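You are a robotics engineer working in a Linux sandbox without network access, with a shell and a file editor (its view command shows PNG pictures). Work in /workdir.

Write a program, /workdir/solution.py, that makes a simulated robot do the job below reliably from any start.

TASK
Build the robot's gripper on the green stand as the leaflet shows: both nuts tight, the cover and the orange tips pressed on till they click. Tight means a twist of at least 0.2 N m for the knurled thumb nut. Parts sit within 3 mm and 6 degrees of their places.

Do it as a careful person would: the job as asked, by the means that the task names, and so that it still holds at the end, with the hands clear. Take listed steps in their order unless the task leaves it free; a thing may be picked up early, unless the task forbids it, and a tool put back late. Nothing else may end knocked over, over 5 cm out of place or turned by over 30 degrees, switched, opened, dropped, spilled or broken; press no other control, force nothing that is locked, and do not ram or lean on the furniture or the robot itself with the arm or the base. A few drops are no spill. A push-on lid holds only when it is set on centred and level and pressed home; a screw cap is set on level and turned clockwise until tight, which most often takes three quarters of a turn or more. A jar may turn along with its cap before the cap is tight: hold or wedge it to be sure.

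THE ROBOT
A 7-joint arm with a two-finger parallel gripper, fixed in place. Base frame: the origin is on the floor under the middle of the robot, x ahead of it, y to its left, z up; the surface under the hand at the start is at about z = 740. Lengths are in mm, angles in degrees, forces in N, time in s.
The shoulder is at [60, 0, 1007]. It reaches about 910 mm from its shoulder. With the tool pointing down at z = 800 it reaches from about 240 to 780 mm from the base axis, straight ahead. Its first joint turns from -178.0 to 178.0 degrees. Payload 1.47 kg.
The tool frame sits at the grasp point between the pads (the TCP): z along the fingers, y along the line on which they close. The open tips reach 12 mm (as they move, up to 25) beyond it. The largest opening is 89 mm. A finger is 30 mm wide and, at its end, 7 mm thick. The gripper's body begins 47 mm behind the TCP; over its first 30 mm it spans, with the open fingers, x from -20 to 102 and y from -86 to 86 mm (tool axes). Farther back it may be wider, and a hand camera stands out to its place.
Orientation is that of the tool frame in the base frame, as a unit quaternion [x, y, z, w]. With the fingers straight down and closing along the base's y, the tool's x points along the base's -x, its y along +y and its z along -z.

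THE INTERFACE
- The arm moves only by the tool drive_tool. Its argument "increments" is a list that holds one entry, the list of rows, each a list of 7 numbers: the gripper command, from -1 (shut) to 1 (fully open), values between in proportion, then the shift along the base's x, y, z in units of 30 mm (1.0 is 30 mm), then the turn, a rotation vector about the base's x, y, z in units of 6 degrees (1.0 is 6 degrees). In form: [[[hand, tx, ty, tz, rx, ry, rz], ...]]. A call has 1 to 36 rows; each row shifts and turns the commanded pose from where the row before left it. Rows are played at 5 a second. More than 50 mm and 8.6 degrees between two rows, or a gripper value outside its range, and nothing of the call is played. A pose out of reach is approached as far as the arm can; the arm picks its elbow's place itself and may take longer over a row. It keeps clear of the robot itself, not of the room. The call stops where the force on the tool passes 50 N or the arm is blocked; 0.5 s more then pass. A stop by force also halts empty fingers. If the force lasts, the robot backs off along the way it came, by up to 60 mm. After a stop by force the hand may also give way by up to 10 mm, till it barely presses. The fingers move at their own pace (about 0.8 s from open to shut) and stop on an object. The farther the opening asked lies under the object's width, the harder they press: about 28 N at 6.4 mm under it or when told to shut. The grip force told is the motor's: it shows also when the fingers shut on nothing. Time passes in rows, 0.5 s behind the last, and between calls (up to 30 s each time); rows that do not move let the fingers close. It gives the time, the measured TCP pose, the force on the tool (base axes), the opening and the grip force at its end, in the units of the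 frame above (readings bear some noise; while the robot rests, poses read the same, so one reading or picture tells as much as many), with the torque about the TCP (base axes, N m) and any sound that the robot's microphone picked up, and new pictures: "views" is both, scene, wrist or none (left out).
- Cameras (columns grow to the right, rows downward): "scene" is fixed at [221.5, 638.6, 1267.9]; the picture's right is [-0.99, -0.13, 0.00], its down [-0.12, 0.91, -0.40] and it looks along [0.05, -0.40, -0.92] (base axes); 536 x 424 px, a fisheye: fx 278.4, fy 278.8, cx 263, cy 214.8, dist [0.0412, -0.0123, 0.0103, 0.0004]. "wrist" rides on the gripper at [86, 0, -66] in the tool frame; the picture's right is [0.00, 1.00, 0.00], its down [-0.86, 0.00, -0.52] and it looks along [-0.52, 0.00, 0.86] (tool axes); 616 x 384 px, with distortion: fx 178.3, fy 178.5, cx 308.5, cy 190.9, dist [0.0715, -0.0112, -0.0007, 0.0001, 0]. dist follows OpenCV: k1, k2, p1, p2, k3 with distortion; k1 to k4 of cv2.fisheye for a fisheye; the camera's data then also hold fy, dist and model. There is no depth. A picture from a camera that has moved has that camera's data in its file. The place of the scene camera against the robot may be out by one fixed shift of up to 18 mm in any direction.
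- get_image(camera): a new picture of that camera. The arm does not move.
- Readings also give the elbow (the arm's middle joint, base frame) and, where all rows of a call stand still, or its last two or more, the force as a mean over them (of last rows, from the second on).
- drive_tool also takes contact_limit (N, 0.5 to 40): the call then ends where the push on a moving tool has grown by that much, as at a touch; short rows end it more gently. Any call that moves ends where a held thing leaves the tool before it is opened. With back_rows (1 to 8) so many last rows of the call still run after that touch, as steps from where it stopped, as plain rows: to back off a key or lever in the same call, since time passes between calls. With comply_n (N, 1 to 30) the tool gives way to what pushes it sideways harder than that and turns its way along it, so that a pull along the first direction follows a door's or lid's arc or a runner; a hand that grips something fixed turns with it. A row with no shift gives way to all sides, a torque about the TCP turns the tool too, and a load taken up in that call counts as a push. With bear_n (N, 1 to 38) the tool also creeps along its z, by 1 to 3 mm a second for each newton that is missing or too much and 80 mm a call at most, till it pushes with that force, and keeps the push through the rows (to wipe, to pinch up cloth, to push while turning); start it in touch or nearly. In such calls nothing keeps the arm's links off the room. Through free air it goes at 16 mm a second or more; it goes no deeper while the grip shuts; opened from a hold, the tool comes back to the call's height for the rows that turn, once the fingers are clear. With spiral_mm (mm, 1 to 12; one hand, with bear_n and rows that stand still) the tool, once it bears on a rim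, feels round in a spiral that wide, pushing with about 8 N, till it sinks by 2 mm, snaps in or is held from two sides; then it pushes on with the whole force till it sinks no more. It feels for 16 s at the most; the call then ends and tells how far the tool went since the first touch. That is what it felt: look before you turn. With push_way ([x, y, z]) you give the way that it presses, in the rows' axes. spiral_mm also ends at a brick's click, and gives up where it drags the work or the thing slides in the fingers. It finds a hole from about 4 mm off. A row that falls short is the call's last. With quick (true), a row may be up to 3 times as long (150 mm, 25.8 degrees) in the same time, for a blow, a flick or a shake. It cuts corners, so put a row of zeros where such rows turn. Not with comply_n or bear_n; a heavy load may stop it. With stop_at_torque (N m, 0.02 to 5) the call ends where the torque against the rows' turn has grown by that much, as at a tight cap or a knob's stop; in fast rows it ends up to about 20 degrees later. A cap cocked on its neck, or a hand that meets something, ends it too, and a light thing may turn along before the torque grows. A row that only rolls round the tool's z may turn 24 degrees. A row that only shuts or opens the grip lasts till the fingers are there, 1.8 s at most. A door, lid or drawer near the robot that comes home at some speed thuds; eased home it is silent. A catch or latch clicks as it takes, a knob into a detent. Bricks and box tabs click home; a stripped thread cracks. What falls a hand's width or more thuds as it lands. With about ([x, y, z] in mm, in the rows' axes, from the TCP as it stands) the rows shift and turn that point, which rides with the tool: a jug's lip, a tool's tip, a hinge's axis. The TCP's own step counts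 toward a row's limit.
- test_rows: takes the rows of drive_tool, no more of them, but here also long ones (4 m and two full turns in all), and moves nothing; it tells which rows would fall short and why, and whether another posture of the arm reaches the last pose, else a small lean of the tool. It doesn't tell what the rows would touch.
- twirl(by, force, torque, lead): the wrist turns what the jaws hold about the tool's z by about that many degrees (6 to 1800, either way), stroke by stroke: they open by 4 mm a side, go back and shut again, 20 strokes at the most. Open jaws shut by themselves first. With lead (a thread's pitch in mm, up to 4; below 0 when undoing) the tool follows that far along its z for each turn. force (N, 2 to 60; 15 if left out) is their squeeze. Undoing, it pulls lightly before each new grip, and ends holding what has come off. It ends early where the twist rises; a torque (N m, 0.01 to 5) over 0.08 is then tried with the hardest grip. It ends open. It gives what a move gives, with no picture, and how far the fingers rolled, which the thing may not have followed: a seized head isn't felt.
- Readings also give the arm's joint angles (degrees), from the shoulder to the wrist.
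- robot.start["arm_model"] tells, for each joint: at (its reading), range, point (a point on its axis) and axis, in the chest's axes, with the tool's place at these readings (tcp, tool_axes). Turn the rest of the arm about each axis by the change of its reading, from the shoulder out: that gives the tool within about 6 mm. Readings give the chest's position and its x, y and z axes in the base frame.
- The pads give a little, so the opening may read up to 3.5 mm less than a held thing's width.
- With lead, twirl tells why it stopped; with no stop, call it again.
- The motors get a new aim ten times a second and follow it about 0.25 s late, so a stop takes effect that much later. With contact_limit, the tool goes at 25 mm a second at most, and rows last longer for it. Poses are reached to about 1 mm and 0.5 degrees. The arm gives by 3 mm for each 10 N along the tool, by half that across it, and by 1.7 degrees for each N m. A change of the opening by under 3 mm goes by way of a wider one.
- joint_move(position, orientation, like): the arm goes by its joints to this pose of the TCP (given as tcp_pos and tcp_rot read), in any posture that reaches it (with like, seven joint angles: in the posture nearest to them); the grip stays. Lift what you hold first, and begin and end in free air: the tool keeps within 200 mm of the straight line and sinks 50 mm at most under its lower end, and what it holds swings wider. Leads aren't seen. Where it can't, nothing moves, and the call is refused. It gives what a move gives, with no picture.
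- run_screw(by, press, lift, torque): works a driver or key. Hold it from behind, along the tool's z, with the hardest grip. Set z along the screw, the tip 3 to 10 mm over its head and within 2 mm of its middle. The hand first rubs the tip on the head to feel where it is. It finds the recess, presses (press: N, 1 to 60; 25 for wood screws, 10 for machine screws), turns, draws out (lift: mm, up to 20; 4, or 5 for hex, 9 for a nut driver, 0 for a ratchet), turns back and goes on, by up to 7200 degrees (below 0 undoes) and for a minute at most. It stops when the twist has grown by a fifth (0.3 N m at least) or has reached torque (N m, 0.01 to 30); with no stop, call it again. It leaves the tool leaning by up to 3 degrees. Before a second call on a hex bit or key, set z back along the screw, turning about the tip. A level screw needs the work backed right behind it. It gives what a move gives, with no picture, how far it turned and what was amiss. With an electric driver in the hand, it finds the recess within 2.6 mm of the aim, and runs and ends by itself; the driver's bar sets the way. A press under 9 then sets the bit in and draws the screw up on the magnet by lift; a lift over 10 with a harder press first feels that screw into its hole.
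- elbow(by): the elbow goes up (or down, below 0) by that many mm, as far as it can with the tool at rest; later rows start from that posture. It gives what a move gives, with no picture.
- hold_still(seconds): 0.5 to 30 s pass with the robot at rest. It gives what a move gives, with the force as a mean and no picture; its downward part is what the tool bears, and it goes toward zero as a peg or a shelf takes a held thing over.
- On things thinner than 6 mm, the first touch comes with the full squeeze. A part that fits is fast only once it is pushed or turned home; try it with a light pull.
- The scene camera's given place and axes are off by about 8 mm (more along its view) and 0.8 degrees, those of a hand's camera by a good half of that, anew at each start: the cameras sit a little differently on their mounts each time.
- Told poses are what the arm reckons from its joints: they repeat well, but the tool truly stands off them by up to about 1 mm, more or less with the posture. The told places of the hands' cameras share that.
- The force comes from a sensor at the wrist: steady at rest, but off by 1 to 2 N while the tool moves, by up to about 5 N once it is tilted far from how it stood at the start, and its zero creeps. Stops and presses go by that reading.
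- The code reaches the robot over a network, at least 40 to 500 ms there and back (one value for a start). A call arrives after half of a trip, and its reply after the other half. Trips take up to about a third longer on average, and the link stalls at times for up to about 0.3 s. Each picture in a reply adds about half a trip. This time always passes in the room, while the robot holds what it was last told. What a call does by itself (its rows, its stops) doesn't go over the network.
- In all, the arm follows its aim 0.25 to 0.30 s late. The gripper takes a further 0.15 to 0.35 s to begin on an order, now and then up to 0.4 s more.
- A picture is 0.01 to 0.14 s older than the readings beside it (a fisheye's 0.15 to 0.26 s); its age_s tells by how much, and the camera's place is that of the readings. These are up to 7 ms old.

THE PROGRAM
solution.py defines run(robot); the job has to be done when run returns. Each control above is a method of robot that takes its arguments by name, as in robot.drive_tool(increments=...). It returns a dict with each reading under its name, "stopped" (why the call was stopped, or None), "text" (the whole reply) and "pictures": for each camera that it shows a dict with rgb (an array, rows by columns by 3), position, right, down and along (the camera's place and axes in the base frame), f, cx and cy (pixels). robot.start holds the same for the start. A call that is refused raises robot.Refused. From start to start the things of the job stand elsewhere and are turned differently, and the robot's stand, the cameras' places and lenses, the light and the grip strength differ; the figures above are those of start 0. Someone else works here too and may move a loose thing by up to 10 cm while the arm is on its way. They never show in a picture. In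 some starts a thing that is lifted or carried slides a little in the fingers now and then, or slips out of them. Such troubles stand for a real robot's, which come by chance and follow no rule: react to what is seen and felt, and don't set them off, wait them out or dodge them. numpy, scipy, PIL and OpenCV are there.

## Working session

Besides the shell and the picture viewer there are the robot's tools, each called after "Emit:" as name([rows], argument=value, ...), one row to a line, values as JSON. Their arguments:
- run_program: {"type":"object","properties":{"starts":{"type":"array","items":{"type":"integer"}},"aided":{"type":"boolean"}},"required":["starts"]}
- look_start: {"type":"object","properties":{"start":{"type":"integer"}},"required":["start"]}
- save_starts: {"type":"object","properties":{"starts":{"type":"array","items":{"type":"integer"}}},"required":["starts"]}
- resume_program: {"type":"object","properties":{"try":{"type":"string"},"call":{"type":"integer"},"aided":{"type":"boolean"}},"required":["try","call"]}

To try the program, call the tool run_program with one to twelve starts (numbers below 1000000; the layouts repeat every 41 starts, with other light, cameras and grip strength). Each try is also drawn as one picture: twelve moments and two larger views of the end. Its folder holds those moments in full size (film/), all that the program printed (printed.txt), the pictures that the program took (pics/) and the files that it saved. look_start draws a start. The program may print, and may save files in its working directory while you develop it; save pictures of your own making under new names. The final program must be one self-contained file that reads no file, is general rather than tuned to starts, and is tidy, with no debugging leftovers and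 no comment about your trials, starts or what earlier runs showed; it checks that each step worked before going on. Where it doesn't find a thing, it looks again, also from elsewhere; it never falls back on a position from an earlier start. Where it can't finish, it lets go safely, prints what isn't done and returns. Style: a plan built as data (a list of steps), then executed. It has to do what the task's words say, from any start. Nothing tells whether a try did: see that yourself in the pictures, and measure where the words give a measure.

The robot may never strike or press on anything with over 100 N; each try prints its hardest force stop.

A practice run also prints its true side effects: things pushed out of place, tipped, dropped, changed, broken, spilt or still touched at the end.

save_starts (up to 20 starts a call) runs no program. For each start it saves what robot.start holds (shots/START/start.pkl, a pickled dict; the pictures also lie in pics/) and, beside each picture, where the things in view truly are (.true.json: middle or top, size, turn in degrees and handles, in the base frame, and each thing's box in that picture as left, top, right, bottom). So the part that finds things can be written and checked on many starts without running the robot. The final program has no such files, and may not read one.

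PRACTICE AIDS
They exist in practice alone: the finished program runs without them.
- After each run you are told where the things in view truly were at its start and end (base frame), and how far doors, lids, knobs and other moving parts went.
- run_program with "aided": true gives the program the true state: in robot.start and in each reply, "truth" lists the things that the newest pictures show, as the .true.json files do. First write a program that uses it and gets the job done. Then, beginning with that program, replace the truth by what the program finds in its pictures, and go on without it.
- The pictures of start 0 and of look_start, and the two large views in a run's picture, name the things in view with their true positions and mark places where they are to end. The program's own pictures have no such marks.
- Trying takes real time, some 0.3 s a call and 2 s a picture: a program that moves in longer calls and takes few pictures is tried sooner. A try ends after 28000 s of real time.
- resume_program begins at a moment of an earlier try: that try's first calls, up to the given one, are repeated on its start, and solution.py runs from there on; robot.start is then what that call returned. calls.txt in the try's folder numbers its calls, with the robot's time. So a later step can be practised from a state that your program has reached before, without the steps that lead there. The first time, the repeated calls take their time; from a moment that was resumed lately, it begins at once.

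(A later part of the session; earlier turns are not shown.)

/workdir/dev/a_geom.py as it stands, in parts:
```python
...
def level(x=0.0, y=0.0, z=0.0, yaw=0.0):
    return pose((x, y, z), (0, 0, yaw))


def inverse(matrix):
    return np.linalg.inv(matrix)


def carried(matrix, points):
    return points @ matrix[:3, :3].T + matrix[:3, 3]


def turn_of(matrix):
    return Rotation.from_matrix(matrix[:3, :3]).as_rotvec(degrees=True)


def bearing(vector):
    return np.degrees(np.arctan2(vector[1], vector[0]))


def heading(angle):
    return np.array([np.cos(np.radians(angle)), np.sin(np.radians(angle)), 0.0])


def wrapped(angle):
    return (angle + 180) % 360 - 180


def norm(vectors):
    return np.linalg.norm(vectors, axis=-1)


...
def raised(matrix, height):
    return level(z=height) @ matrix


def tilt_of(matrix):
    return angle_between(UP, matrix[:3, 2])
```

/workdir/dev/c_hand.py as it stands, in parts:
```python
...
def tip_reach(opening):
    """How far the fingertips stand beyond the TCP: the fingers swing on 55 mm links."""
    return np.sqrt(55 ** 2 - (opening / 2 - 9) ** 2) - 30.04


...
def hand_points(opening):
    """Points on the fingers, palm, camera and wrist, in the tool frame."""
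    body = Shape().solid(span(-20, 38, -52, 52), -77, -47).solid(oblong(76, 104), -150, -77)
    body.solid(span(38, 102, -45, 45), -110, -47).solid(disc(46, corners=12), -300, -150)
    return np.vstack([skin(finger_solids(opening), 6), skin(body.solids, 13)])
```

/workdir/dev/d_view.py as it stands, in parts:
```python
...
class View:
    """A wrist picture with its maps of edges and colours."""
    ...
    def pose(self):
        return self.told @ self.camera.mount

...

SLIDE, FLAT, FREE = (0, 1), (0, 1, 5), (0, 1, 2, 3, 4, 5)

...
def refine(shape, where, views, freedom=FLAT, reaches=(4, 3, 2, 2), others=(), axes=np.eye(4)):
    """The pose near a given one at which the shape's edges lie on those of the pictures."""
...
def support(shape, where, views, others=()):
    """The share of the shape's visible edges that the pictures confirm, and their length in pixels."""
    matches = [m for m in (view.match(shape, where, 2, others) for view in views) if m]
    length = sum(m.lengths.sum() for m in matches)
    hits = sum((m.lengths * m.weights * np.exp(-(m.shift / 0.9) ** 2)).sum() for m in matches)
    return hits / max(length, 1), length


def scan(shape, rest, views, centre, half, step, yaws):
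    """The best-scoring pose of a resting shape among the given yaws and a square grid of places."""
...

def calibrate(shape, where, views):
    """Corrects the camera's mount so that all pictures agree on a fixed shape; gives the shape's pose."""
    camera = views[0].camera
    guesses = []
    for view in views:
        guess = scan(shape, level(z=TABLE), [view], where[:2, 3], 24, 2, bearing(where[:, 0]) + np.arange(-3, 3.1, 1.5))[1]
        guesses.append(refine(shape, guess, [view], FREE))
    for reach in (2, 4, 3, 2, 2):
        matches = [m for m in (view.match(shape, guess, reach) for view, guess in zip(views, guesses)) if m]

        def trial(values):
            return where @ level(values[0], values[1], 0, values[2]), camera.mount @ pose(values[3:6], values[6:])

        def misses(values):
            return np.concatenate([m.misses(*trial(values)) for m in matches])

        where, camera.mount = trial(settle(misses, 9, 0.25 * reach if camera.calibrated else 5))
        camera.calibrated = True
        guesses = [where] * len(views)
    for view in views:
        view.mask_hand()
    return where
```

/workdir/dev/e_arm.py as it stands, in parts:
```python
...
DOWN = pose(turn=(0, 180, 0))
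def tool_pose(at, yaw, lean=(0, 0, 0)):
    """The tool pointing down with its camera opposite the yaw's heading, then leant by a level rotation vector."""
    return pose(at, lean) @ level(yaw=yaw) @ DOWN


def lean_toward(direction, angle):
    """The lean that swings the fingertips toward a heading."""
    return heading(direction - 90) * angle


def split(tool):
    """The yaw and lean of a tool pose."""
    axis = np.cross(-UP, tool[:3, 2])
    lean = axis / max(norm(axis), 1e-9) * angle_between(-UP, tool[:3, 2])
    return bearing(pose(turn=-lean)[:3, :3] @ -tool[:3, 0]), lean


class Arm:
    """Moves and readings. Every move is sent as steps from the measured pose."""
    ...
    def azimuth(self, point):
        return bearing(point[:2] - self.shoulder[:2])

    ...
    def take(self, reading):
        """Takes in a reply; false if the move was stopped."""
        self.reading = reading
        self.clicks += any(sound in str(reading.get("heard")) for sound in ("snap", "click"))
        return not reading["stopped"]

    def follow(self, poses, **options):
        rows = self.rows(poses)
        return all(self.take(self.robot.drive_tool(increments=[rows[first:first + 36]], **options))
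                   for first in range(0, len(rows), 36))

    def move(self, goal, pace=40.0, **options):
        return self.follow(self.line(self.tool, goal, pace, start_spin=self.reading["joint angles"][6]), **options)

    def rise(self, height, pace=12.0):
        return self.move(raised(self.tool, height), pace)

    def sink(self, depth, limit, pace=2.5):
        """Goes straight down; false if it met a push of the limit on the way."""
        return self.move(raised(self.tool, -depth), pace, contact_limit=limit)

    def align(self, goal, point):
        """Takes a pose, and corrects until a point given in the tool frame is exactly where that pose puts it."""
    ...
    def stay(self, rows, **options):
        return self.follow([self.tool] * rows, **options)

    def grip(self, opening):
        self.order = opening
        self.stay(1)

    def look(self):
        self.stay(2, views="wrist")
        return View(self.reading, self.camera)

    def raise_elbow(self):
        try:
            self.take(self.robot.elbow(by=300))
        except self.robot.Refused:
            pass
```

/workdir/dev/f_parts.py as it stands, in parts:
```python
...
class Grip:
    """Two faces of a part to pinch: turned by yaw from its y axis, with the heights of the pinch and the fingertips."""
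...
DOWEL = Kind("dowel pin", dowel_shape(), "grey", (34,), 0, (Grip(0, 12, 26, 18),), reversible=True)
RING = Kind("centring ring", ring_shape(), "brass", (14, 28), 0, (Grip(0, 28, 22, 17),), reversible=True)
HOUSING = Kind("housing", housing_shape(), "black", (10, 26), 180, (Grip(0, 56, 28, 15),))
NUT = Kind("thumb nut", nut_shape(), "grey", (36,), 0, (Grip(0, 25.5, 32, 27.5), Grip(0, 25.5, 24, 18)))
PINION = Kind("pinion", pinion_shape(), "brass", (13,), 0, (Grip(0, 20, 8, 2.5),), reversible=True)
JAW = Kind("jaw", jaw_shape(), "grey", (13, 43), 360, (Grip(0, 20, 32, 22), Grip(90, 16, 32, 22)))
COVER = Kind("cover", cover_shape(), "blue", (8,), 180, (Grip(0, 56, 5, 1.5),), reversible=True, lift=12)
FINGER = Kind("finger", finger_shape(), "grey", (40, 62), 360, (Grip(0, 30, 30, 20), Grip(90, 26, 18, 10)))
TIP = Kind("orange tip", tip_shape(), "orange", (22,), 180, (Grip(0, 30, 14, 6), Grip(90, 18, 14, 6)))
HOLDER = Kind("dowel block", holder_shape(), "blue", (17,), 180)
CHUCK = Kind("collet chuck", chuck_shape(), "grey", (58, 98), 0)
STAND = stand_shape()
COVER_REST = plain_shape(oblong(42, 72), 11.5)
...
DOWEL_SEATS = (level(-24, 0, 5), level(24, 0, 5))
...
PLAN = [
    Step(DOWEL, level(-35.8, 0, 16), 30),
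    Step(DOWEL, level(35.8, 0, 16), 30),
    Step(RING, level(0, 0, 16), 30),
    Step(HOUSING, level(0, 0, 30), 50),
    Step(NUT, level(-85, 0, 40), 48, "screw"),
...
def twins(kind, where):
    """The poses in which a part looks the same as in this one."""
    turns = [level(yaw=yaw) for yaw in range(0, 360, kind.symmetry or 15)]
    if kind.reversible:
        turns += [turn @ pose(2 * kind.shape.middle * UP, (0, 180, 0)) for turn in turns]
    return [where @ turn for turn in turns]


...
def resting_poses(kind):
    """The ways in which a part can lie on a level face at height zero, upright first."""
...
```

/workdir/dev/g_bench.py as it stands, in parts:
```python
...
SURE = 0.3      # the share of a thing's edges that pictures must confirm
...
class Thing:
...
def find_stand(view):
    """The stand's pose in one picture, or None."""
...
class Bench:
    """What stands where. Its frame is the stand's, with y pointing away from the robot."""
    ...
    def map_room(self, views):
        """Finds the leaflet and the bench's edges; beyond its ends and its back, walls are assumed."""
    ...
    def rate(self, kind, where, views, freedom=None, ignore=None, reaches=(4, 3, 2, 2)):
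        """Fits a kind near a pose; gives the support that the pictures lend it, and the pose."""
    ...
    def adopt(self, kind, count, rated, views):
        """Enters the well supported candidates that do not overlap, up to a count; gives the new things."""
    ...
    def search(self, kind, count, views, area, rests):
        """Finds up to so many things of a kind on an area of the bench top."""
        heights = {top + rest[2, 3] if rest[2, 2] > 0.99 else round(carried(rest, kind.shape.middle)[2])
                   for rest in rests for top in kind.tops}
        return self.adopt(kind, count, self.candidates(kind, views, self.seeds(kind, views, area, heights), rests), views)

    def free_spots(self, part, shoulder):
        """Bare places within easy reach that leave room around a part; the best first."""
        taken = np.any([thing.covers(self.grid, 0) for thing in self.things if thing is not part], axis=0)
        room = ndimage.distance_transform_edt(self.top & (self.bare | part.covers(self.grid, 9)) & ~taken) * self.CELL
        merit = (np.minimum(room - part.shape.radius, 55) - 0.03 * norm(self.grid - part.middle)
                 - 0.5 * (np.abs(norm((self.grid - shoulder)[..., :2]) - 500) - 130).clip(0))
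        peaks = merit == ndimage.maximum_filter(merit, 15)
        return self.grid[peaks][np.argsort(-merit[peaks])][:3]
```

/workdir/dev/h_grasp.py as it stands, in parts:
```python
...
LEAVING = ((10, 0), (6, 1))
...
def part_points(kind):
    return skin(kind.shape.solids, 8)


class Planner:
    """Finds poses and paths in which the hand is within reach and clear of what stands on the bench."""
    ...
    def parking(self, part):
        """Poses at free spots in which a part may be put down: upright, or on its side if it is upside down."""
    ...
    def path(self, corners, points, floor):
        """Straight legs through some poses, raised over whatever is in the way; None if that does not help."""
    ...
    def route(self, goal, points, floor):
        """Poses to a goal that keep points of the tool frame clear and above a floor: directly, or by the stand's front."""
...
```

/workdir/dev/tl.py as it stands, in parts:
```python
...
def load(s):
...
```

```bash
cd /workdir/dev; python - <<'E'
s=open('f_parts.py').read()
s=s.replace("(Grip(0, 20, 8, 2.5),), reversible","(Grip(0, 20, 8, 2.5), Grip(0, 20, 11, 7)), reversible")
s=s.replace("(Grip(0, 30, 14, 6), Grip(90, 18, 14, 6)))","\n           (Grip(0, 30, 14, 6), Grip(90, 18, 14, 6), Grip(0, 30, 19, 16.2), Grip(90, 18, 19, 16.2)))").replace("180, \n","180,\n")
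open('f_parts.py','w').write(s)
E
cat > i_job.py <<'E'
from h_grasp import *
# ---------------------------------------------------------------- the job

TOUCH = 4.0         # N: a push of this much ends a gentle move
ABOVE_PARTS = 72    # mm over the bench: the empty hand passes over every loose part


class Setback(Exception):
    """Something went otherwise than planned; the step can be tried again."""


class Stuck(Exception):
    """The job cannot be finished."""


class Job:
    def __init__(self, robot):
        self.robot = robot
        self.arm = Arm(robot)
        self.bench = self.planner = None
        self.load = None            # the part in the hand
        self.held = None            # its pose in the tool frame
        self.missing = []           # kinds of parts that are not where they were, each with its last known place

    # ------------------------------------------------------------ getting about

    def travel(self, goal, opening=None):
        arm = self.arm
        points = hand_points(round(max(arm.opening, opening or 0)))
        if self.load:
            points = np.vstack([points, carried(self.held, part_points(self.load.kind))])
        poses = self.planner.route(goal, points, 22 if self.load else ABOVE_PARTS)
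        if poses is None:
            raise Setback("there is no clear way for the hand")
        if opening:
            arm.order = opening
        arrived = arm.follow(poses)
        self.check_load()
        if not arrived or norm((goal - arm.tool)[:3, 3]) > 15:
            raise Setback(f"the hand did not get through ({arm.reading['stopped']})")

    def hover_over(self, tool, top):
        """A pose raised until the fingertips are over a height and over all loose parts."""
        lowest = carried(tool, hand_points(20))[:, 2].min()
        return raised(tool, max(TABLE + ABOVE_PARTS, top + 10) - lowest)

    def look_from(self, eyes):
        views = []
        for tool in filter(lambda tool: tool is not None, map(self.planner.viewpoint, eyes)):
            try:
                self.travel(tool, 8)
                views.append(self.arm.look())
            except Setback:
                self.arm.rise(15)
        return views

    # ------------------------------------------------------------ finding things

    def locate_stand(self):
        """Finds the stand, and from pictures all round it the true place of the camera."""
        arm = self.arm
        home, stand = arm.tool, find_stand(View(self.robot.start, arm.camera))
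        for swing in (25, -25, 50, -50):
            if stand is None:
                arm.move(level(*arm.shoulder, swing) @ level(*-arm.shoulder) @ home)
                stand = find_stand(arm.look())
        if stand is None:
            raise Stuck("the green stand is not in sight")
        if stand[:2, 1] @ (stand[:2, 3] - arm.shoulder[:2]) < 0:
            stand = stand @ level(yaw=180)
        above = carried(stand, np.array([0, -60, 260]))
        outward = arm.azimuth(above)
        arm.order = 8
        arm.move(tool_pose(above, outward - 180 - np.clip(arm.reading["joint angles"][6], -130, 130)))
        arm.move(tool_pose(above, outward - 180, lean_toward(outward, 15)))
        arm.raise_elbow()
        views = [arm.look()]
        stand = refine(STAND, scan(STAND, level(z=TABLE), views, stand[:2, 3], 24, 3, [bearing(stand[:, 0])])[1], views)
        for spin, height in ((0, 150), (-120, 110), (-60, 150), (60, 150), (120, 110)):
            yaw = arm.azimuth(stand[:3, 3]) - 180 - spin
            if not arm.move(tool_pose(stand[:3, 3] + height * UP + 50 * heading(yaw), yaw)):
                raise Stuck("the hand met something above the stand")
            views.append(arm.look())
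        self.bench = Bench(calibrate(STAND, stand, views))
        self.planner = Planner(arm, self.bench)
        return views

    def survey(self):
        """Pictures of the whole work area, in a round trip along its front and its back."""
        columns = np.arange(-290, 391, 170)
        eyes = [(x, 60, 240) for x in columns[::-1]] + [(x, -130, 240) for x in columns]
        return self.look_from(carried(self.bench.frame, np.roll(eyes, -2, axis=0)))

    def take_stock(self):
        views = self.locate_stand()
        bench = self.bench
        bench.map_room(views)
        views += self.survey()
        bench.map_room(views)
        area = norm((bench.grid - self.arm.shoulder)[..., :2]) < 950
        for kind in (HOUSING, COVER, HOLDER, RING, PINION, TIP, CHUCK, JAW, FINGER, NUT):
            count = sum(step.kind is kind for step in PLAN) or (4 if kind is CHUCK else 1)
            bench.search(kind, count, views, area, [level(z=kind.lift)])
        bench.search_holder(2, views)
        bench.prop_cover()

    def seek(self, kind, point):
        """Looks for a part about a point, from ever more places."""
        bench, views = self.bench, []
        for radius, height, count in ((60, 190, 3), (150, 230, 5), (None, None, None)):
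            if radius:
                ring = [heading(self.arm.azimuth(point) + 180 + 360 * index / count) for index in range(count)]
                views += self.look_from([*point[:2], TABLE + height] + radius * np.array(ring))
            else:
                views += self.survey()
            area = norm((bench.grid - point)[..., :2]) < (radius or 900) + 100
            if bench.recover(kind, views, area, point):
                return
        raise Stuck(f"the {kind.name} is not to be found")

    def lose(self, part, point):
        if part in self.bench.things:
            self.bench.things.remove(part)
        self.missing.append((part.kind, point))

    def confirm(self, part, views):
        """Corrects a part's pose from new pictures; gives how far it was off."""
        before = part.pose
        score, where = self.bench.relocate(part, views)
        if score < SURE:
            self.lose(part, part.middle)
            raise Setback(f"the {part.kind.name} is not where it was")
        part.pose = where
        return norm(carried(where, part.shape.corners) - carried(before, part.shape.corners)).max()

    # ------------------------------------------------------------ handling parts

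    def check_load(self):
        if self.load and self.arm.opening < self.width - 6:
            part, self.load = self.load, None
            self.lose(part, carried(self.arm.tool @ self.held, part.shape.middle))
            raise Setback(f"the {part.kind.name} slipped out of the fingers")

    def approach(self, part, step):
        """Chooses a grasp and hovers over the part, until a close picture agrees with the plan."""
        for _ in range(3):
            grasp = self.planner.grasp(part, step, self.bench.frame @ step.place)
            if grasp is None:
                raise Stuck(f"the hand cannot get at the {part.kind.name}")
            twin = inverse(part.pose) @ grasp.pick.where
            top = carried(part.pose, part.shape.corners)[:, 2].max()
            self.travel(self.hover_over(grasp.pick.where @ grasp.hold.approach, top), grasp.pick.opening)
            if self.confirm(part, [self.arm.look()]) < 3:
                return grasp, twin
        raise Setback(f"the {part.kind.name} does not keep still")

    def pick(self, part, step):
        arm = self.arm
        grasp, twin = self.approach(part, step)
        hold = grasp.hold
        goal = part.pose @ twin @ hold.approach
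        pinch = np.array([0, 0, tip_reach(hold.width)])
        arm.align(raised(goal, arm.tool[2, 3] - goal[2, 3]), pinch)
        arm.sink(arm.tool[2, 3] - goal[2, 3] - 2, TOUCH, 5)
        if arm.tool[2, 3] - goal[2, 3] > 4:
            self.lose(part, part.middle)
            raise Setback(f"the fingers met something on the way to the {part.kind.name}")
        if self.confirm(part, [arm.look()]) > 3:
            raise Setback(f"the {part.kind.name} has shifted")
        goal = part.pose @ twin @ hold.approach
        arm.align(goal, pinch)
        arm.grip(0)
        arm.stay(2)
        if abs(arm.opening - hold.width) > 3.5:
            arm.grip(grasp.pick.opening)
            self.lose(part, part.middle)
            raise Setback(f"the fingers did not get the {part.kind.name}")
        self.bench.things.remove(part)
        self.load, self.width = part, hold.width
        self.held = level(*carried(inverse(arm.tool), goal[:3, 3]) * [1, 0, 1]) @ inverse(hold.tool)
        arm.rise(10, 5)
        self.check_load()
        return grasp

    def present(self, where):
        """Brings the load to a pose, allowing for how a picture shows it to sit in the fingers."""
        arm = self.arm
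        self.travel(where @ inverse(self.held))
        view = arm.look()
        self.check_load()
        self.held = inverse(view.tool) @ fit_in_hand(self.load.shape, view.tool @ self.held, view)
        aligned = arm.align(where @ inverse(self.held), self.held[:3, 3])
        self.check_load()
        if not aligned:
            raise Setback(f"the {self.load.kind.name} could not be brought into line")

    def gap(self, where):
        """How far the load is above a pose."""
        self.check_load()
        return (self.arm.tool @ self.held - where)[2, 3]

    def let_go(self, opening, free_push):
        """Takes the push off the load, opens and rises clear of it."""
        arm, part = self.arm, self.load
        arm.rise(np.clip((arm.push - free_push - 1) / 3.3, 0, 6))
        part.pose, self.load = arm.tool @ self.held, None
        self.bench.things.append(part)
        arm.grip(opening)
        arm.move(self.hover_over(arm.tool, carried(part.pose, part.shape.corners)[:, 2].max()), 8)

    def park(self, stance):
        """Puts the load down on the bench."""
        part = self.load
        self.present(raised(stance.where, 10))
        free_push = self.arm.push
        self.arm.sink(self.gap(stance.where) + 4, TOUCH - 1)
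        self.check_load()
        self.let_go(stance.opening, free_push)
        part.pose = stance.where

    def insert(self, step, stance):
        """Lowers the load into its place, feeling for the way in if it does not go by itself."""
        arm, part, where = self.arm, self.load, stance.where
        depth = step.entry - step.place[2, 3]
        left = {"seat": 1.5, "click": depth - 5, "screw": depth + 1.5}[step.fixing]
        self.present(raised(where, depth + 4))
        free_push = arm.push
        arm.sink(self.gap(where) + 3, TOUCH)
        force = 15 if step.fixing == "click" else 8
        for feel in ({}, {"spiral_mm": 4}):
            if self.gap(where) > left:
                arm.stay(5, bear_n=force, push_way=[0, 0, -1], **feel)
        if self.gap(where) > left:
            arm.rise(depth + 8 - self.gap(where), 5)
            raise Setback(f"the {part.kind.name} did not go in")
        if step.fixing == "screw":
            self.tighten()
        self.let_go(max(stance.opening, arm.opening), free_push)
        if step.fixing == "screw":
            arm.raise_elbow()
        part.pose, part.loose = where, False

    def tighten(self):
        arm = self.arm
        arm.stay(4, bear_n=4)
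        for _ in range(5):
            arm.take(self.robot.twirl(by=1800, force=15, torque=0.3, lead=1.25))
            if "torque asked for" in str(arm.reading["stopped"]):
                return
        raise Stuck("the thumb nut does not get tight")

    def press(self, part):
        """Pushes a part home with the shut fingertips."""
        arm = self.arm
        top = carried(part.pose, part.shape.corners)[:, 2].max()
        tool = level(z=part.shape.size[2] + tip_reach(0)) @ DOWN
        stance = self.planner.stance(part, raised(tool, 8), 0, twins(part.kind, level(*part.pose[:2, 3], top - part.shape.size[2], bearing(part.pose[:, 0]))), ((1, 0),))
        goal = stance.where @ raised(tool, 16)
        arm.grip(0)
        self.travel(goal)
        arm.align(goal, np.zeros(3))
        arm.sink(32, 20, 2)
        arm.move(self.hover_over(arm.tool, top + 10), 8)
        arm.grip(50)

    def inspect(self, part):
        """Checks in a picture that a part sits in its place."""
        score, where = self.bench.rate(part.kind, part.pose, [self.arm.look()], ignore=part)
        print("  inspect", part.kind.name, round(score, 2), (inverse(part.pose) @ where)[:2, 3].round(1), self.arm.clicks)

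    def settle_down(self):
        """After a setback: puts down what the hand holds, and finds what is missing."""
        if self.load:
            spots = self.planner.parking(self.load)
            stance = self.planner.stance(self.load, inverse(self.held), self.width, spots, LEAVING)
            if not stance.opening:
                raise Stuck(f"there is no place to put the {self.load.kind.name} down")
            self.park(stance)
        while self.missing:
            self.seek(*self.missing.pop())

    def carry_out(self, step):
        for _ in range(8):
            try:
                self.settle_down()
                parts = [part for part in self.bench.parts(step.kind) if part.loose]
                if not parts:
                    self.seek(step.kind, self.bench.frame[:3, 3])
                    continue
                part = min(parts, key=lambda part: norm(part.middle - self.arm.tool[:3, 3]))
                grasp = self.pick(part, step)
                if not grasp.direct:
                    self.park(grasp.put)
                    continue
                self.insert(step, grasp.put)
                if step.fixing == "click":
                    self.press(part)
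                self.inspect(part)
                return
            except Setback as setback:
                print(f"Setback: {setback}.")
        raise Stuck(f"the {step.kind.name} could not be fitted")

    def withdraw(self):
        """Puts down what the hand still holds, and takes the hand away from the work."""
        arm = self.arm
        if self.load:
            arm.sink(arm.tool[2, 3] - TABLE, TOUCH)
            self.let_go(self.width + 10, arm.push)
        if self.bench:
            away = carried(self.bench.frame, np.array([0, -120, 260]))
            self.travel(tool_pose(away, arm.azimuth(away) - 180))


def run(robot):
    job, done = Job(robot), 0
    try:
        job.take_stock()
        for step in PLAN:
            job.carry_out(step)
            done += 1
        print("The gripper is built.")
    except (Stuck, robot.Refused) as trouble:
        print(f"Stopped: {trouble}. Not done: {', '.join(step.kind.name for step in PLAN[done:])}.")
    try:
        job.withdraw()
    except (Setback, robot.Refused):
        job.arm.rise(60)
E
python - <<'E'
s=open('/workdir/dev/g_bench.py').read()
s=s.replace('''    def free_spots(''','''    def search_holder(self, count, views):
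        seats = [holder.pose @ seat for holder in self.parts(HOLDER) for seat in DOWEL_SEATS]
        return self.adopt(DOWEL, count, sorted((self.rate(DOWEL, seat, views) for seat in seats), key=lambda pair: -pair[0]), views)

    def prop_cover(self):
        """Enters the rest that a raised cover lies on."""
        for cover in self.parts(COVER):
            if cover.loose and tilt_of(cover.pose) < 3 and cover.pose[2, 3] > TABLE + 8:
                self.things.append(Thing(COVER_REST, raised(cover.pose, -COVER.lift)))

    def recover(self, kind, views, area, point):
        """Finds one part that has been moved or has fallen, however it lies."""
        rests = resting_poses(kind)
        if kind is DOWEL:
            self.things = [thing for thing in self.things if thing.kind is not HOLDER]
            self.search(HOLDER, 1, views, area, rests[:1])
            if self.search_holder(1, views):
                return True
        found = self.search(kind, 1, views, area, rests + [level(z=kind.lift)] * (kind.lift > 0))
        if kind is COVER:
            self.prop_cover()
        return found

    def relocate(self, part, views):
        """The support for a known part in new pictures, and its corrected pose."""
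        return self.rate(part.kind, part.pose, views, ignore=part)

    def free_spots(''')
open('/workdir/dev/g_bench.py','w').write(s)
s=open('/workdir/dev/d_view.py').read()
s=s.replace('''def calibrate(''','''def fit_in_hand(shape, where, view):
    """The pose of a held shape: the expected one, unless the picture clearly shows it slid or turned between the pads."""
    seen = refine(shape, where, [view], PINCHED, (4, 3, 2, 2), axes=view.tool)
    print("  in hand", np.round(support(shape, where, [view]), 2), np.round(support(shape, seen, [view]), 2),
          (view.tool[:3, :3].T @ (seen - where)[:3, 3]).round(1), (view.tool[:3, :3].T @ turn_of(seen @ inverse(where))).round(1))
    return where


def calibrate(''').replace("SLIDE, FLAT, FREE = (0, 1), (0, 1, 5), (0, 1, 2, 3, 4, 5)","SLIDE, FLAT, PINCHED, FREE = (0, 1), (0, 1, 5), (0, 2, 4), (0, 1, 2, 3, 4, 5)")
open('/workdir/dev/d_view.py','w').write(s)
E
cat > build.py <<'E'
import glob,re,sys
parts=[re.sub(r'^from [a-z]_\w+ import \*\n','\n\n',open(f).read()) for f in sorted(glob.glob('/workdir/dev/[a-i]_*.py'))]
s=''.join(parts)
if 'dev' in sys.argv: s+='\n\n'+open('/workdir/dev/hook.py').read()
open('/workdir/solution.py','w').write(s)
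E
cat > hook.py <<'E'
import pickle as _pk, time as _tm, builtins as _bi, traceback as _tb
_run = run
_log = open('log.txt', 'w', buffering=1)
_J = {}
def _say(*a):
    _bi.print(*a, file=_log)
def print(*a):
    _say('##', *a)
    if not str(a[0]).startswith(' '): _bi.print(*a)
def _loc(m):
    j = _J.get('job')
    if j is None or j.bench is None: return m[:3, 3].round(1).tolist()
    q = inverse(j.bench.frame) @ m
    return '%s y%.1f t%.1f' % (q[:3, 3].round(1).tolist(), bearing(q[:, 0]), min(tilt_of(q), 180 - tilt_of(q)))
_KEYS = {'dowel pin': 'dowel pin', 'centring ring': 'centring ring', 'housing': 'housing', 'thumb nut': 'thumb nut', 'pinion': 'pinion', 'jaw': 'jaw', 'cover': 'gripper cover', 'finger': 'gripper finger', 'orange tip': 'grip tip'}
def _truth(kind, where):
    j = _J['job']; c = carried(where, kind.shape.middle)
    ts = [t for t in j.arm.reading.get('truth') or [] if _KEYS.get(kind.name, '?') in t['name']]
    if not ts: return ''
    t = min(ts, key=lambda t: norm(np.array(t['centre']) - c)); p = kind.symmetry or 1e-6
    return 'TRUTH d%s yaw%.1f tilt%s' % ((j.bench.frame[:3, :3].T @ (np.array(t['centre']) - c)).round(1).tolist(), wrapped((t['yaw'] - bearing(where[:, 0])) * 360 / p) * p / 360, t.get('tilt'))
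class _Robot:
    def __init__(s, r): s.r = r; s.start = r.start; s.Refused = r.Refused; s.n = 0
    def __getattr__(s, name):
        def call(**k):
            r = getattr(s.r, name)(**k); s.n += 1
            extra = [l[:150] for l in r['text'].split('\n') if not l.startswith(('time', 'tcp_', 'wrist_f', 'ft_t', 'grip_w', 'finger_f', 'joint', 'elbow', 'chest', 'mean f', 'stops so'))]
            if 'tcp_pos' in r:
                T = pose(r['tcp_pos'], Rotation.from_quat(r['tcp_rot']).as_rotvec(degrees=True))
                _say(s.n, r['time'], name[:5], len(k['increments'][0]) if 'increments' in k else '', {a: b for a, b in k.items() if a not in ('increments', 'push_way')} or '', _loc(T), 'F', r['wrist_force'], 'w', r['grip_width'], 'j7', r['joint angles'][6], ' | '.join(extra))
            if r.get('pictures'):
                _pk.dump({a: (({'wrist': dict(b['wrist'])}) if a == 'pictures' else b) for a, b in r.items()}, open('v%03d.pkl' % s.n, 'wb'))
            return r
        return call
def _wrap(cls, name, after):
    old = getattr(cls, name)
    def new(self, *a, **k):
        out = old(self, *a, **k)
        try: after(self, out, *a)
        except Exception: _say(_tb.format_exc())
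        return out
    setattr(cls, name, new)
def _state(j, tag):
    b = j.bench
    _pk.dump(dict(frame=b.frame, mount=j.arm.camera.mount, wood=j.arm.camera.wood, bare=b.bare, top=b.top, room=[t.pose for t in b.room], held=j.held, load=j.load and j.load.kind.name,
                  things=[(t.kind.name if t.kind else 'stand' if t.shape is STAND else 'rest', t.pose, t.loose) for t in b.things]), open('s%03d%s.pkl' % (j.robot.n, tag), 'wb'))
_wrap(Job, '__init__', lambda j, o, r: _J.update(job=j))
_wrap(Job, 'take_stock', lambda j, o: ([_say('## thing', t.kind.name, _loc(t.pose)) for t in j.bench.things if t.kind], _state(j, '')))
_wrap(Bench, 'relocate', lambda b, o, part, views: _say('## relocate', part.kind.name, round(o[0], 2), (o[1] - part.pose)[:3, 3].round(1).tolist(), _truth(part.kind, o[1])))
_wrap(Bench, 'adopt', lambda b, o, kind, count, rated, views: _say('## adopt', kind.name, len(o), ' | '.join('%.2f %s' % (s, _loc(w)) for s, w in rated[:count + 2])))
_wrap(Planner, 'grasp', lambda p, g, part, step, place: _say('## grasp', part.kind.name, _loc(part.pose), g and 'direct %s tilt %d w%d h%.1f p%.1f q%.1f' % (g.direct, g.hold.tilt, g.hold.width, g.hold.cost, g.pick.cost, g.put.cost)))
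_wrap(Job, 'lose', lambda j, o, *a: _state(j, ''))
_wrap(Job, 'inspect', lambda j, o, part: (_say('## placed', part.kind.name, _truth(part.kind, part.pose)), _state(j, '')))
_wrap(Job, 'gap', lambda j, o, w: _say('## gap %.1f' % o, (_J['job'].bench.frame[:3, :3].T @ (j.arm.tool @ j.held - w)[:3, 3])[:2].round(1).tolist()))
_fit = fit_in_hand
def fit_in_hand(shape, where, view):
    j = _J['job']; _state(j, ''); _say('## hand', j.load.kind.name, _truth(j.load.kind, where), 'tool x', (j.bench.frame[:3, :3].T @ view.tool[:3, 0]).round(1).tolist())
    return _fit(shape, where, view)
def run(robot):
    t = _tm.process_time()
    try: _run(_Robot(robot))
    except Exception: print(_tb.format_exc())
    _say('cpu', _tm.process_time() - t)
E
python build.py dev; cd /tmp; python -c "
import sys; sys.path.insert(0,'/workdir'); import solution"; wc -l /workdir/solution.py
```

```text
1566 /workdir/solution.py
```

Emit:
run_program(starts=[1,14,27,34], aided=true)

```text
start 1: the program ran to its end; ended at 116 s after 41 calls; force stops 0; side effects: none; picture: runs/016_start1/film.png
truly, at the start (base frame, mm): brass centring ring middle [1.0, 561.0, 754.0], turned -55.0 degrees; steel dowel pin middle [118.0, 669.0, 762.0], turned 63.0 degrees; steel dowel pin middle [161.0, 647.0, 762.0], turned 63.0 degrees; black gripper housing middle [166.0, 480.0, 764.0], turned -127.0 degrees; brass pinion middle [391.0, 460.0, 747.0], turned 164.0 degrees; toothed steel jaw middle [255.0, 637.0, 762.0], turned 32.0 degrees; aluminium gripper finger middle [519.0, 372.0, 771.0], turned -97.0 degrees; toothed steel jaw middle [397.0, 186.0, 762.0], turned -143.0 degrees; aluminium gripper finger middle [435.0, 94.0, 771.0], turned 95.0 degrees; blue gripper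 cover middle [510.0, 210.0, 756.0], turned -48.0 degrees; knurled thumb nut middle [245.0, 746.0, 758.0], turned -18.0 degrees; orange grip tip middle [358.0, 538.0, 751.0], turned 85.0 degrees; knurled thumb nut middle [84.0, 623.0, 758.0], turned 115.0 degrees; orange grip tip middle [440.0, 422.0, 751.0], turned -169.0 degrees; gripper leaflet middle [505.0, 602.0, 873.0], turned -45.0 degrees; dowel block middle [140.0, 658.0, 748.0], turned -27.0 degrees
truly, at the end (base frame, mm): brass centring ring middle [1.0, 561.0, 754.0], turned -55.0 degrees; black gripper housing middle [166.0, 480.0, 764.0], turned -127.0 degrees; brass pinion middle [391.0, 460.0, 747.0], turned 164.0 degrees; toothed steel jaw middle [255.0, 637.0, 762.0], turned 32.0 degrees; aluminium gripper finger middle [519.0, 372.0, 771.0], turned -97.0 degrees; toothed steel jaw middle [397.0, 186.0, 762.0], turned -143.0 degrees; aluminium gripper finger middle [435.0, 94.0, 771.0], turned 95.0 degrees; blue gripper cover middle [510.0, 210.0, 756.0], turned -48.0 degrees; knurled thumb nut middle [245.0, 746.0, 758.0], turned -18.0 degrees; orange grip tip middle [358.0, 538.0, 751.0], turned 85.0 degrees; knurled thumb nut middle [84.0, 623.0, 758.0], turned 115.0 degrees; orange grip tip middle [440.0, 422.0, 751.0], turned -169.0 degrees; cover rest middle [510.0, 210.0, 746.0], turned -48.0 degrees; gripper leaflet middle [505.0, 602.0, 873.0], turned -45.0 degrees; dowel block middle [140.0, 658.0, 748.0], turned -27.0 degrees
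Stopped: the hand cannot get at the dowel pin. Not done: dowel pin, dowel pin, centring ring, housing, thumb nut, thumb nut, pinion, jaw, jaw, cover, finger, finger, orange tip, orange tip.

start 14: the program ran to its end; ended at 115 s after 41 calls; force stops 0; side effects: none; picture: runs/016_start14/film.png
truly, at the start (base frame, mm): brass centring ring middle [265.0, 334.0, 754.0], turned -11.0 degrees; black gripper housing middle [216.0, 497.0, 764.0], turned -138.0 degrees; brass pinion middle [339.0, 400.0, 747.0], turned 112.0 degrees; toothed steel jaw middle [239.0, 417.0, 762.0], turned 46.0 degrees; aluminium gripper finger middle [422.0, 309.0, 771.0], turned 38.0 degrees; toothed steel jaw middle [448.0, 508.0, 762.0], turned 41.0 degrees; aluminium gripper finger middle [434.0, 155.0, 771.0], turned 52.0 degrees; blue gripper cover middle [544.0, 224.0, 756.0], turned -52.0 degrees; knurled thumb nut middle [325.0, 706.0, 758.0], turned -146.0 degrees; orange grip tip middle [739.0, 235.0, 751.0], turned 36.0 degrees; knurled thumb nut middle [504.0, 411.0, 758.0], turned -66.0 degrees; orange grip tip middle [382.0, 238.0, 751.0], turned -172.0 degrees; cover rest middle [544.0, 224.0, 746.0], turned -52.0 degrees; bare collet chuck middle [700.0, 91.0, 789.0], turned -52.0 degrees; gripper leaflet middle [575.0, 602.0, 873.0], turned -45.0 degrees; green marker ring middle [643.0, -23.0, 747.0], turned 45.0 degrees
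truly, at the end (base frame, mm): brass centring ring middle [265.0, 334.0, 754.0], turned -11.0 degrees; steel dowel pin middle [79.0, 561.0, 762.0], turned 35.0 degrees; steel dowel pin middle [107.0, 522.0, 762.0], turned 35.0 degrees; black gripper housing middle [216.0, 497.0, 764.0], turned -138.0 degrees; brass pinion middle [339.0, 400.0, 747.0], turned 112.0 degrees; toothed steel jaw middle [239.0, 417.0, 762.0], turned 46.0 degrees; aluminium gripper finger middle [422.0, 309.0, 771.0], turned 38.0 degrees; toothed steel jaw middle [448.0, 508.0, 762.0], turned 41.0 degrees; aluminium gripper finger middle [434.0, 155.0, 771.0], turned 52.0 degrees; blue gripper cover middle [544.0, 224.0, 756.0], turned -52.0 degrees; knurled thumb nut middle [325.0, 706.0, 758.0], turned -146.0 degrees; orange grip tip middle [739.0, 235.0, 751.0], turned 36.0 degrees; knurled thumb nut middle [504.0, 411.0, 758.0], turned -66.0 degrees; orange grip tip middle [382.0, 238.0, 751.0], turned -172.0 degrees; cover rest middle [544.0, 224.0, 746.0], turned -52.0 degrees; dowel block middle [93.0, 542.0, 748.0], turned -55.0 degrees
Stopped: the hand cannot get at the dowel pin. Not done: dowel pin, dowel pin, centring ring, housing, thumb nut, thumb nut, pinion, jaw, jaw, cover, finger, finger, orange tip, orange tip.

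start 27: the program ran to its end; ended at 123 s after 41 calls; force stops 0; side effects: none; picture: runs/016_start27/film.png
truly, at the start (base frame, mm): brass centring ring middle [335.0, 343.0, 754.0], turned 138.0 degrees; steel dowel pin middle [222.0, 722.0, 762.0], turned 58.0 degrees; steel dowel pin middle [263.0, 697.0, 762.0], turned 58.0 degrees; black gripper housing middle [114.0, 637.0, 764.0], turned -42.0 degrees; brass pinion middle [288.0, 513.0, 747.0], turned -68.0 degrees; toothed steel jaw middle [532.0, 207.0, 762.0], turned 90.0 degrees; aluminium gripper finger middle [697.0, 448.0, 771.0], turned -158.0 degrees; toothed steel jaw middle [203.0, 511.0, 762.0], turned 32.0 degrees; aluminium gripper finger middle [704.0, 326.0, 771.0], turned 107.0 degrees; blue gripper cover middle [567.0, 352.0, 756.0], turned -49.0 degrees; knurled thumb nut middle [142.0, 713.0, 758.0], turned -72.0 degrees; orange grip tip middle [431.0, 356.0, 751.0], turned 77.0 degrees; knurled thumb nut middle [381.0, 489.0, 758.0], turned 32.0 degrees; orange grip tip middle [399.0, 437.0, 751.0], turned -121.0 degrees
truly, at the end (base frame, mm): brass centring ring middle [335.0, 343.0, 754.0], turned 138.0 degrees; steel dowel pin middle [222.0, 722.0, 762.0], turned 58.0 degrees; steel dowel pin middle [263.0, 697.0, 762.0], turned 58.0 degrees; black gripper housing middle [114.0, 637.0, 764.0], turned -42.0 degrees; brass pinion middle [288.0, 513.0, 747.0], turned -68.0 degrees; toothed steel jaw middle [532.0, 207.0, 762.0], turned 90.0 degrees; aluminium gripper finger middle [697.0, 448.0, 771.0], turned -158.0 degrees; toothed steel jaw middle [203.0, 511.0, 762.0], turned 32.0 degrees; aluminium gripper finger middle [704.0, 326.0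, 771.0], turned 107.0 degrees; blue gripper cover middle [567.0, 352.0, 756.0], turned -49.0 degrees; knurled thumb nut middle [142.0, 713.0, 758.0], turned -72.0 degrees; orange grip tip middle [431.0, 356.0, 751.0], turned 77.0 degrees; knurled thumb nut middle [381.0, 489.0, 758.0], turned 32.0 degrees; orange grip tip middle [399.0, 437.0, 751.0], turned -121.0 degrees; gripper leaflet middle [524.0, 682.0, 873.0], turned -35.0 degrees; cover rest middle [567.0, 352.0, 746.0], turned -49.0 degrees
Stopped: the hand cannot get at the dowel pin. Not done: dowel pin, dowel pin, centring ring, housing, thumb nut, thumb nut, pinion, jaw, jaw, cover, finger, finger, orange tip, orange tip.

start 34: the program ran to its end; ended at 113 s after 37 calls; force stops 0; side effects: none; picture: runs/016_start34/film.png
truly, at the start (base frame, mm): brass centring ring middle [638.0, 440.0, 754.0], turned -176.0 degrees; steel dowel pin middle [433.0, 361.0, 762.0], turned 1.0 degrees; steel dowel pin middle [434.0, 313.0, 762.0], turned 1.0 degrees; black gripper housing middle [345.0, 315.0, 764.0], turned -81.0 degrees; brass pinion middle [539.0, -135.0, 747.0], turned 78.0 degrees; toothed steel jaw middle [305.0, -36.0, 762.0], turned 27.0 degrees; aluminium gripper finger middle [412.0, 16.0, 771.0], turned -18.0 degrees; toothed steel jaw middle [334.0, -265.0, 762.0], turned -118.0 degrees; aluminium gripper finger middle [576.0, -200.0, 771.0], turned 149.0 degrees; blue gripper cover middle [442.0, -176.0, 756.0], turned -122.0 degrees; knurled thumb nut middle [592.0, 343.0, 758.0], turned -11.0 degrees; orange grip tip middle [376.0, -60.0, 751.0], turned -78.0 degrees; knurled thumb nut middle [505.0, 357.0, 758.0], turned -141.0 degrees; orange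 grip tip middle [517.0, -73.0, 751.0], turned -87.0 degrees; dowel block middle [433.0, 337.0, 748.0], turned -89.0 degrees
truly, at the end (base frame, mm): brass centring ring middle [638.0, 440.0, 754.0], turned -176.0 degrees; steel dowel pin middle [433.0, 361.0, 762.0], turned 1.0 degrees; steel dowel pin middle [434.0, 313.0, 762.0], turned 1.0 degrees; black gripper housing middle [345.0, 315.0, 764.0], turned -81.0 degrees; brass pinion middle [539.0, -135.0, 747.0], turned 78.0 degrees; toothed steel jaw middle [305.0, -36.0, 762.0], turned 27.0 degrees; aluminium gripper finger middle [412.0, 16.0, 771.0], turned -18.0 degrees; toothed steel jaw middle [334.0, -265.0, 762.0], turned -118.0 degrees; aluminium gripper finger middle [576.0, -200.0, 771.0], turned 149.0 degrees; blue gripper cover middle [442.0, -176.0, 756.0], turned -122.0 degrees; knurled thumb nut middle [592.0, 343.0, 758.0], turned -11.0 degrees; orange grip tip middle [376.0, -60.0, 751.0], turned -78.0 degrees; knurled thumb nut middle [505.0, 357.0, 758.0], turned -141.0 degrees; orange grip tip middle [517.0, -73.0, 751.0], turned -87.0 degrees; gripper leaflet middle [733.0, 69.0, 873.0], turned -90.0 degrees; cover rest middle [442.0, -176.0, 746.0], turned -122.0 degrees
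Stopped: the hand cannot get at the dowel pin. Not done: dowel pin, dowel pin, centring ring, housing, thumb nut, thumb nut, pinion, jaw, jaw, cover, finger, finger, orange tip, orange tip.
```

```bash
cd /workdir/runs; grep '##' 016_start1/log.txt | cut -c1-220; wc -l ../dev/[a-i]_*.py; grep -c . ../solution.py
```

```text
## adopt housing 1 0.39 [-153.3, -81.9, 0.0] y97.6 t0.0 | 0.11 [599.6, 196.1, 0.0] y85.3 t0.0 | 0.00 [659.8, -6.4, 0.0] y90.0 t0.0
## adopt cover 1 0.42 [281.2, -30.2, 12.0] y176.4 t0.0 | 0.18 [-294.5, 21.8, 12.0] y-166.6 t0.0
## adopt dowel block 1 0.39 [-297.6, 26.7, 0.0] y-162.2 t0.0 | 0.38 [-297.5, 26.7, 0.0] y-162.3 t0.0
## adopt centring ring 1 0.35 [-326.0, -140.1, 0.0] y44.6 t0.0 | 0.24 [17.3, 60.5, 0.0] y44.6 t0.0 | 0.09 [375.5, 171.0, 0.0] y44.6 t0.0
## adopt pinion 1 0.35 [19.5, 62.4, 0.0] y44.6 t0.0 | 0.21 [371.7, 269.0, 0.0] y44.6 t0.0 | 0.19 [372.0, 241.4, 0.0] y44.6 t0.0
## adopt orange tip 2 0.60 [81.4, 70.3, 0.0] y55.0 t0.0 | 0.52 [-58.8, 94.7, 0.0] y129.3 t0.0
## adopt collet chuck 2 0.40 [450.8, -31.2, 0.0] y44.6 t0.0 | 0.35 [500.8, 67.6, 0.0] y44.6 t0.0 | 0.25 [599.0, 19.0, 0.0] y44.6 t0.0 | 0.22 [503.8, 71.1, 0.0] y44.6 t0.0 | 0.20 [425.4, -23.0, 0.0] y44.6 t0.0 | 0.14 [153
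## adopt jaw 2 0.40 [220.1, -108.6, -0.0] y-98.6 t0.0 | 0.35 [-206.5, 75.4, 0.0] y75.0 t0.0 | 0.35 [-206.4, 75.5, 0.0] y75.2 t0.0 | 0.19 [202.7, -104.6, -0.0] y-89.5 t0.0
## adopt finger 2 0.44 [310.4, -165.3, 0.0] y141.9 t0.0 | 0.37 [589.1, 42.3, 0.0] y90.2 t0.0 | 0.36 [173.0, 91.2, -0.0] y-53.1 t0.0 | 0.34 [586.0, 42.4, -0.0] y90.9 t0.0
## adopt thumb nut 2 0.39 [-284.6, 162.7, 0.0] y44.6 t0.0 | 0.31 [-312.0, -37.8, 0.0] y44.6 t0.0 | 0.26 [161.9, 83.7, 0.0] y44.6 t0.0 | 0.23 [594.2, -2.5, 0.0] y44.6 t0.0
## adopt dowel pin 0 0.00 [-274.4, 32.5, 5.0] y-162.2 t0.0 | 0.00 [-320.6, 19.2, 5.0] y-162.2 t0.0
## thing housing [-153.3, -81.9, 0.0] y97.6 t0.0
## thing cover [281.2, -30.2, 12.0] y176.4 t0.0
## thing dowel block [-297.6, 26.7, 0.0] y-162.2 t0.0
## thing centring ring [-326.0, -140.1, 0.0] y44.6 t0.0
## thing pinion [19.5, 62.4, 0.0] y44.6 t0.0
## thing orange tip [81.4, 70.3, 0.0] y55.0 t0.0
## thing orange tip [-58.8, 94.7, 0.0] y129.3 t0.0
## thing collet chuck [450.8, -31.2, 0.0] y44.6 t0.0
## thing collet chuck [500.8, 67.6, 0.0] y44.6 t0.0
## thing jaw [220.1, -108.6, -0.0] y-98.6 t0.0
## thing jaw [-206.5, 75.4, 0.0] y75.0 t0.0
## thing finger [310.4, -165.3, 0.0] y141.9 t0.0
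## thing finger [589.1, 42.3, 0.0] y90.2 t0.0
## thing thumb nut [-284.6, 162.7, 0.0] y44.6 t0.0
## thing thumb nut [-312.0, -37.8, 0.0] y44.6 t0.0
## adopt dowel block 0 
## adopt dowel pin 0 
## adopt dowel pin 1 0.31 [-144.2, 12.4, 5.9] y-81.4 t90.0 | 0.23 [-144.3, 13.0, 0.0] y44.6 t0.0 | 0.20 [-6.2, 139.4, 5.9] y-0.5 t90.0
## grasp dowel pin [-144.2, 12.4, 5.9] y-81.4 t90.0 None
## Stopped: the hand cannot get at the dowel pin. Not done: dowel pin, dowel pin, centring ring, housing, thumb nut, thumb nut, pinion, jaw, jaw, cover, finger, finger, orange tip, orange tip.
   66 ../dev/a_geom.py
  196 ../dev/b_shapes.py
   30 ../dev/c_hand.py
  261 ../dev/d_view.py
  136 ../dev/e_arm.py
   98 ../dev/f_parts.py
  215 ../dev/g_bench.py
  163 ../dev/h_grasp.py
  328 ../dev/i_job.py
 1493 total
1282
```

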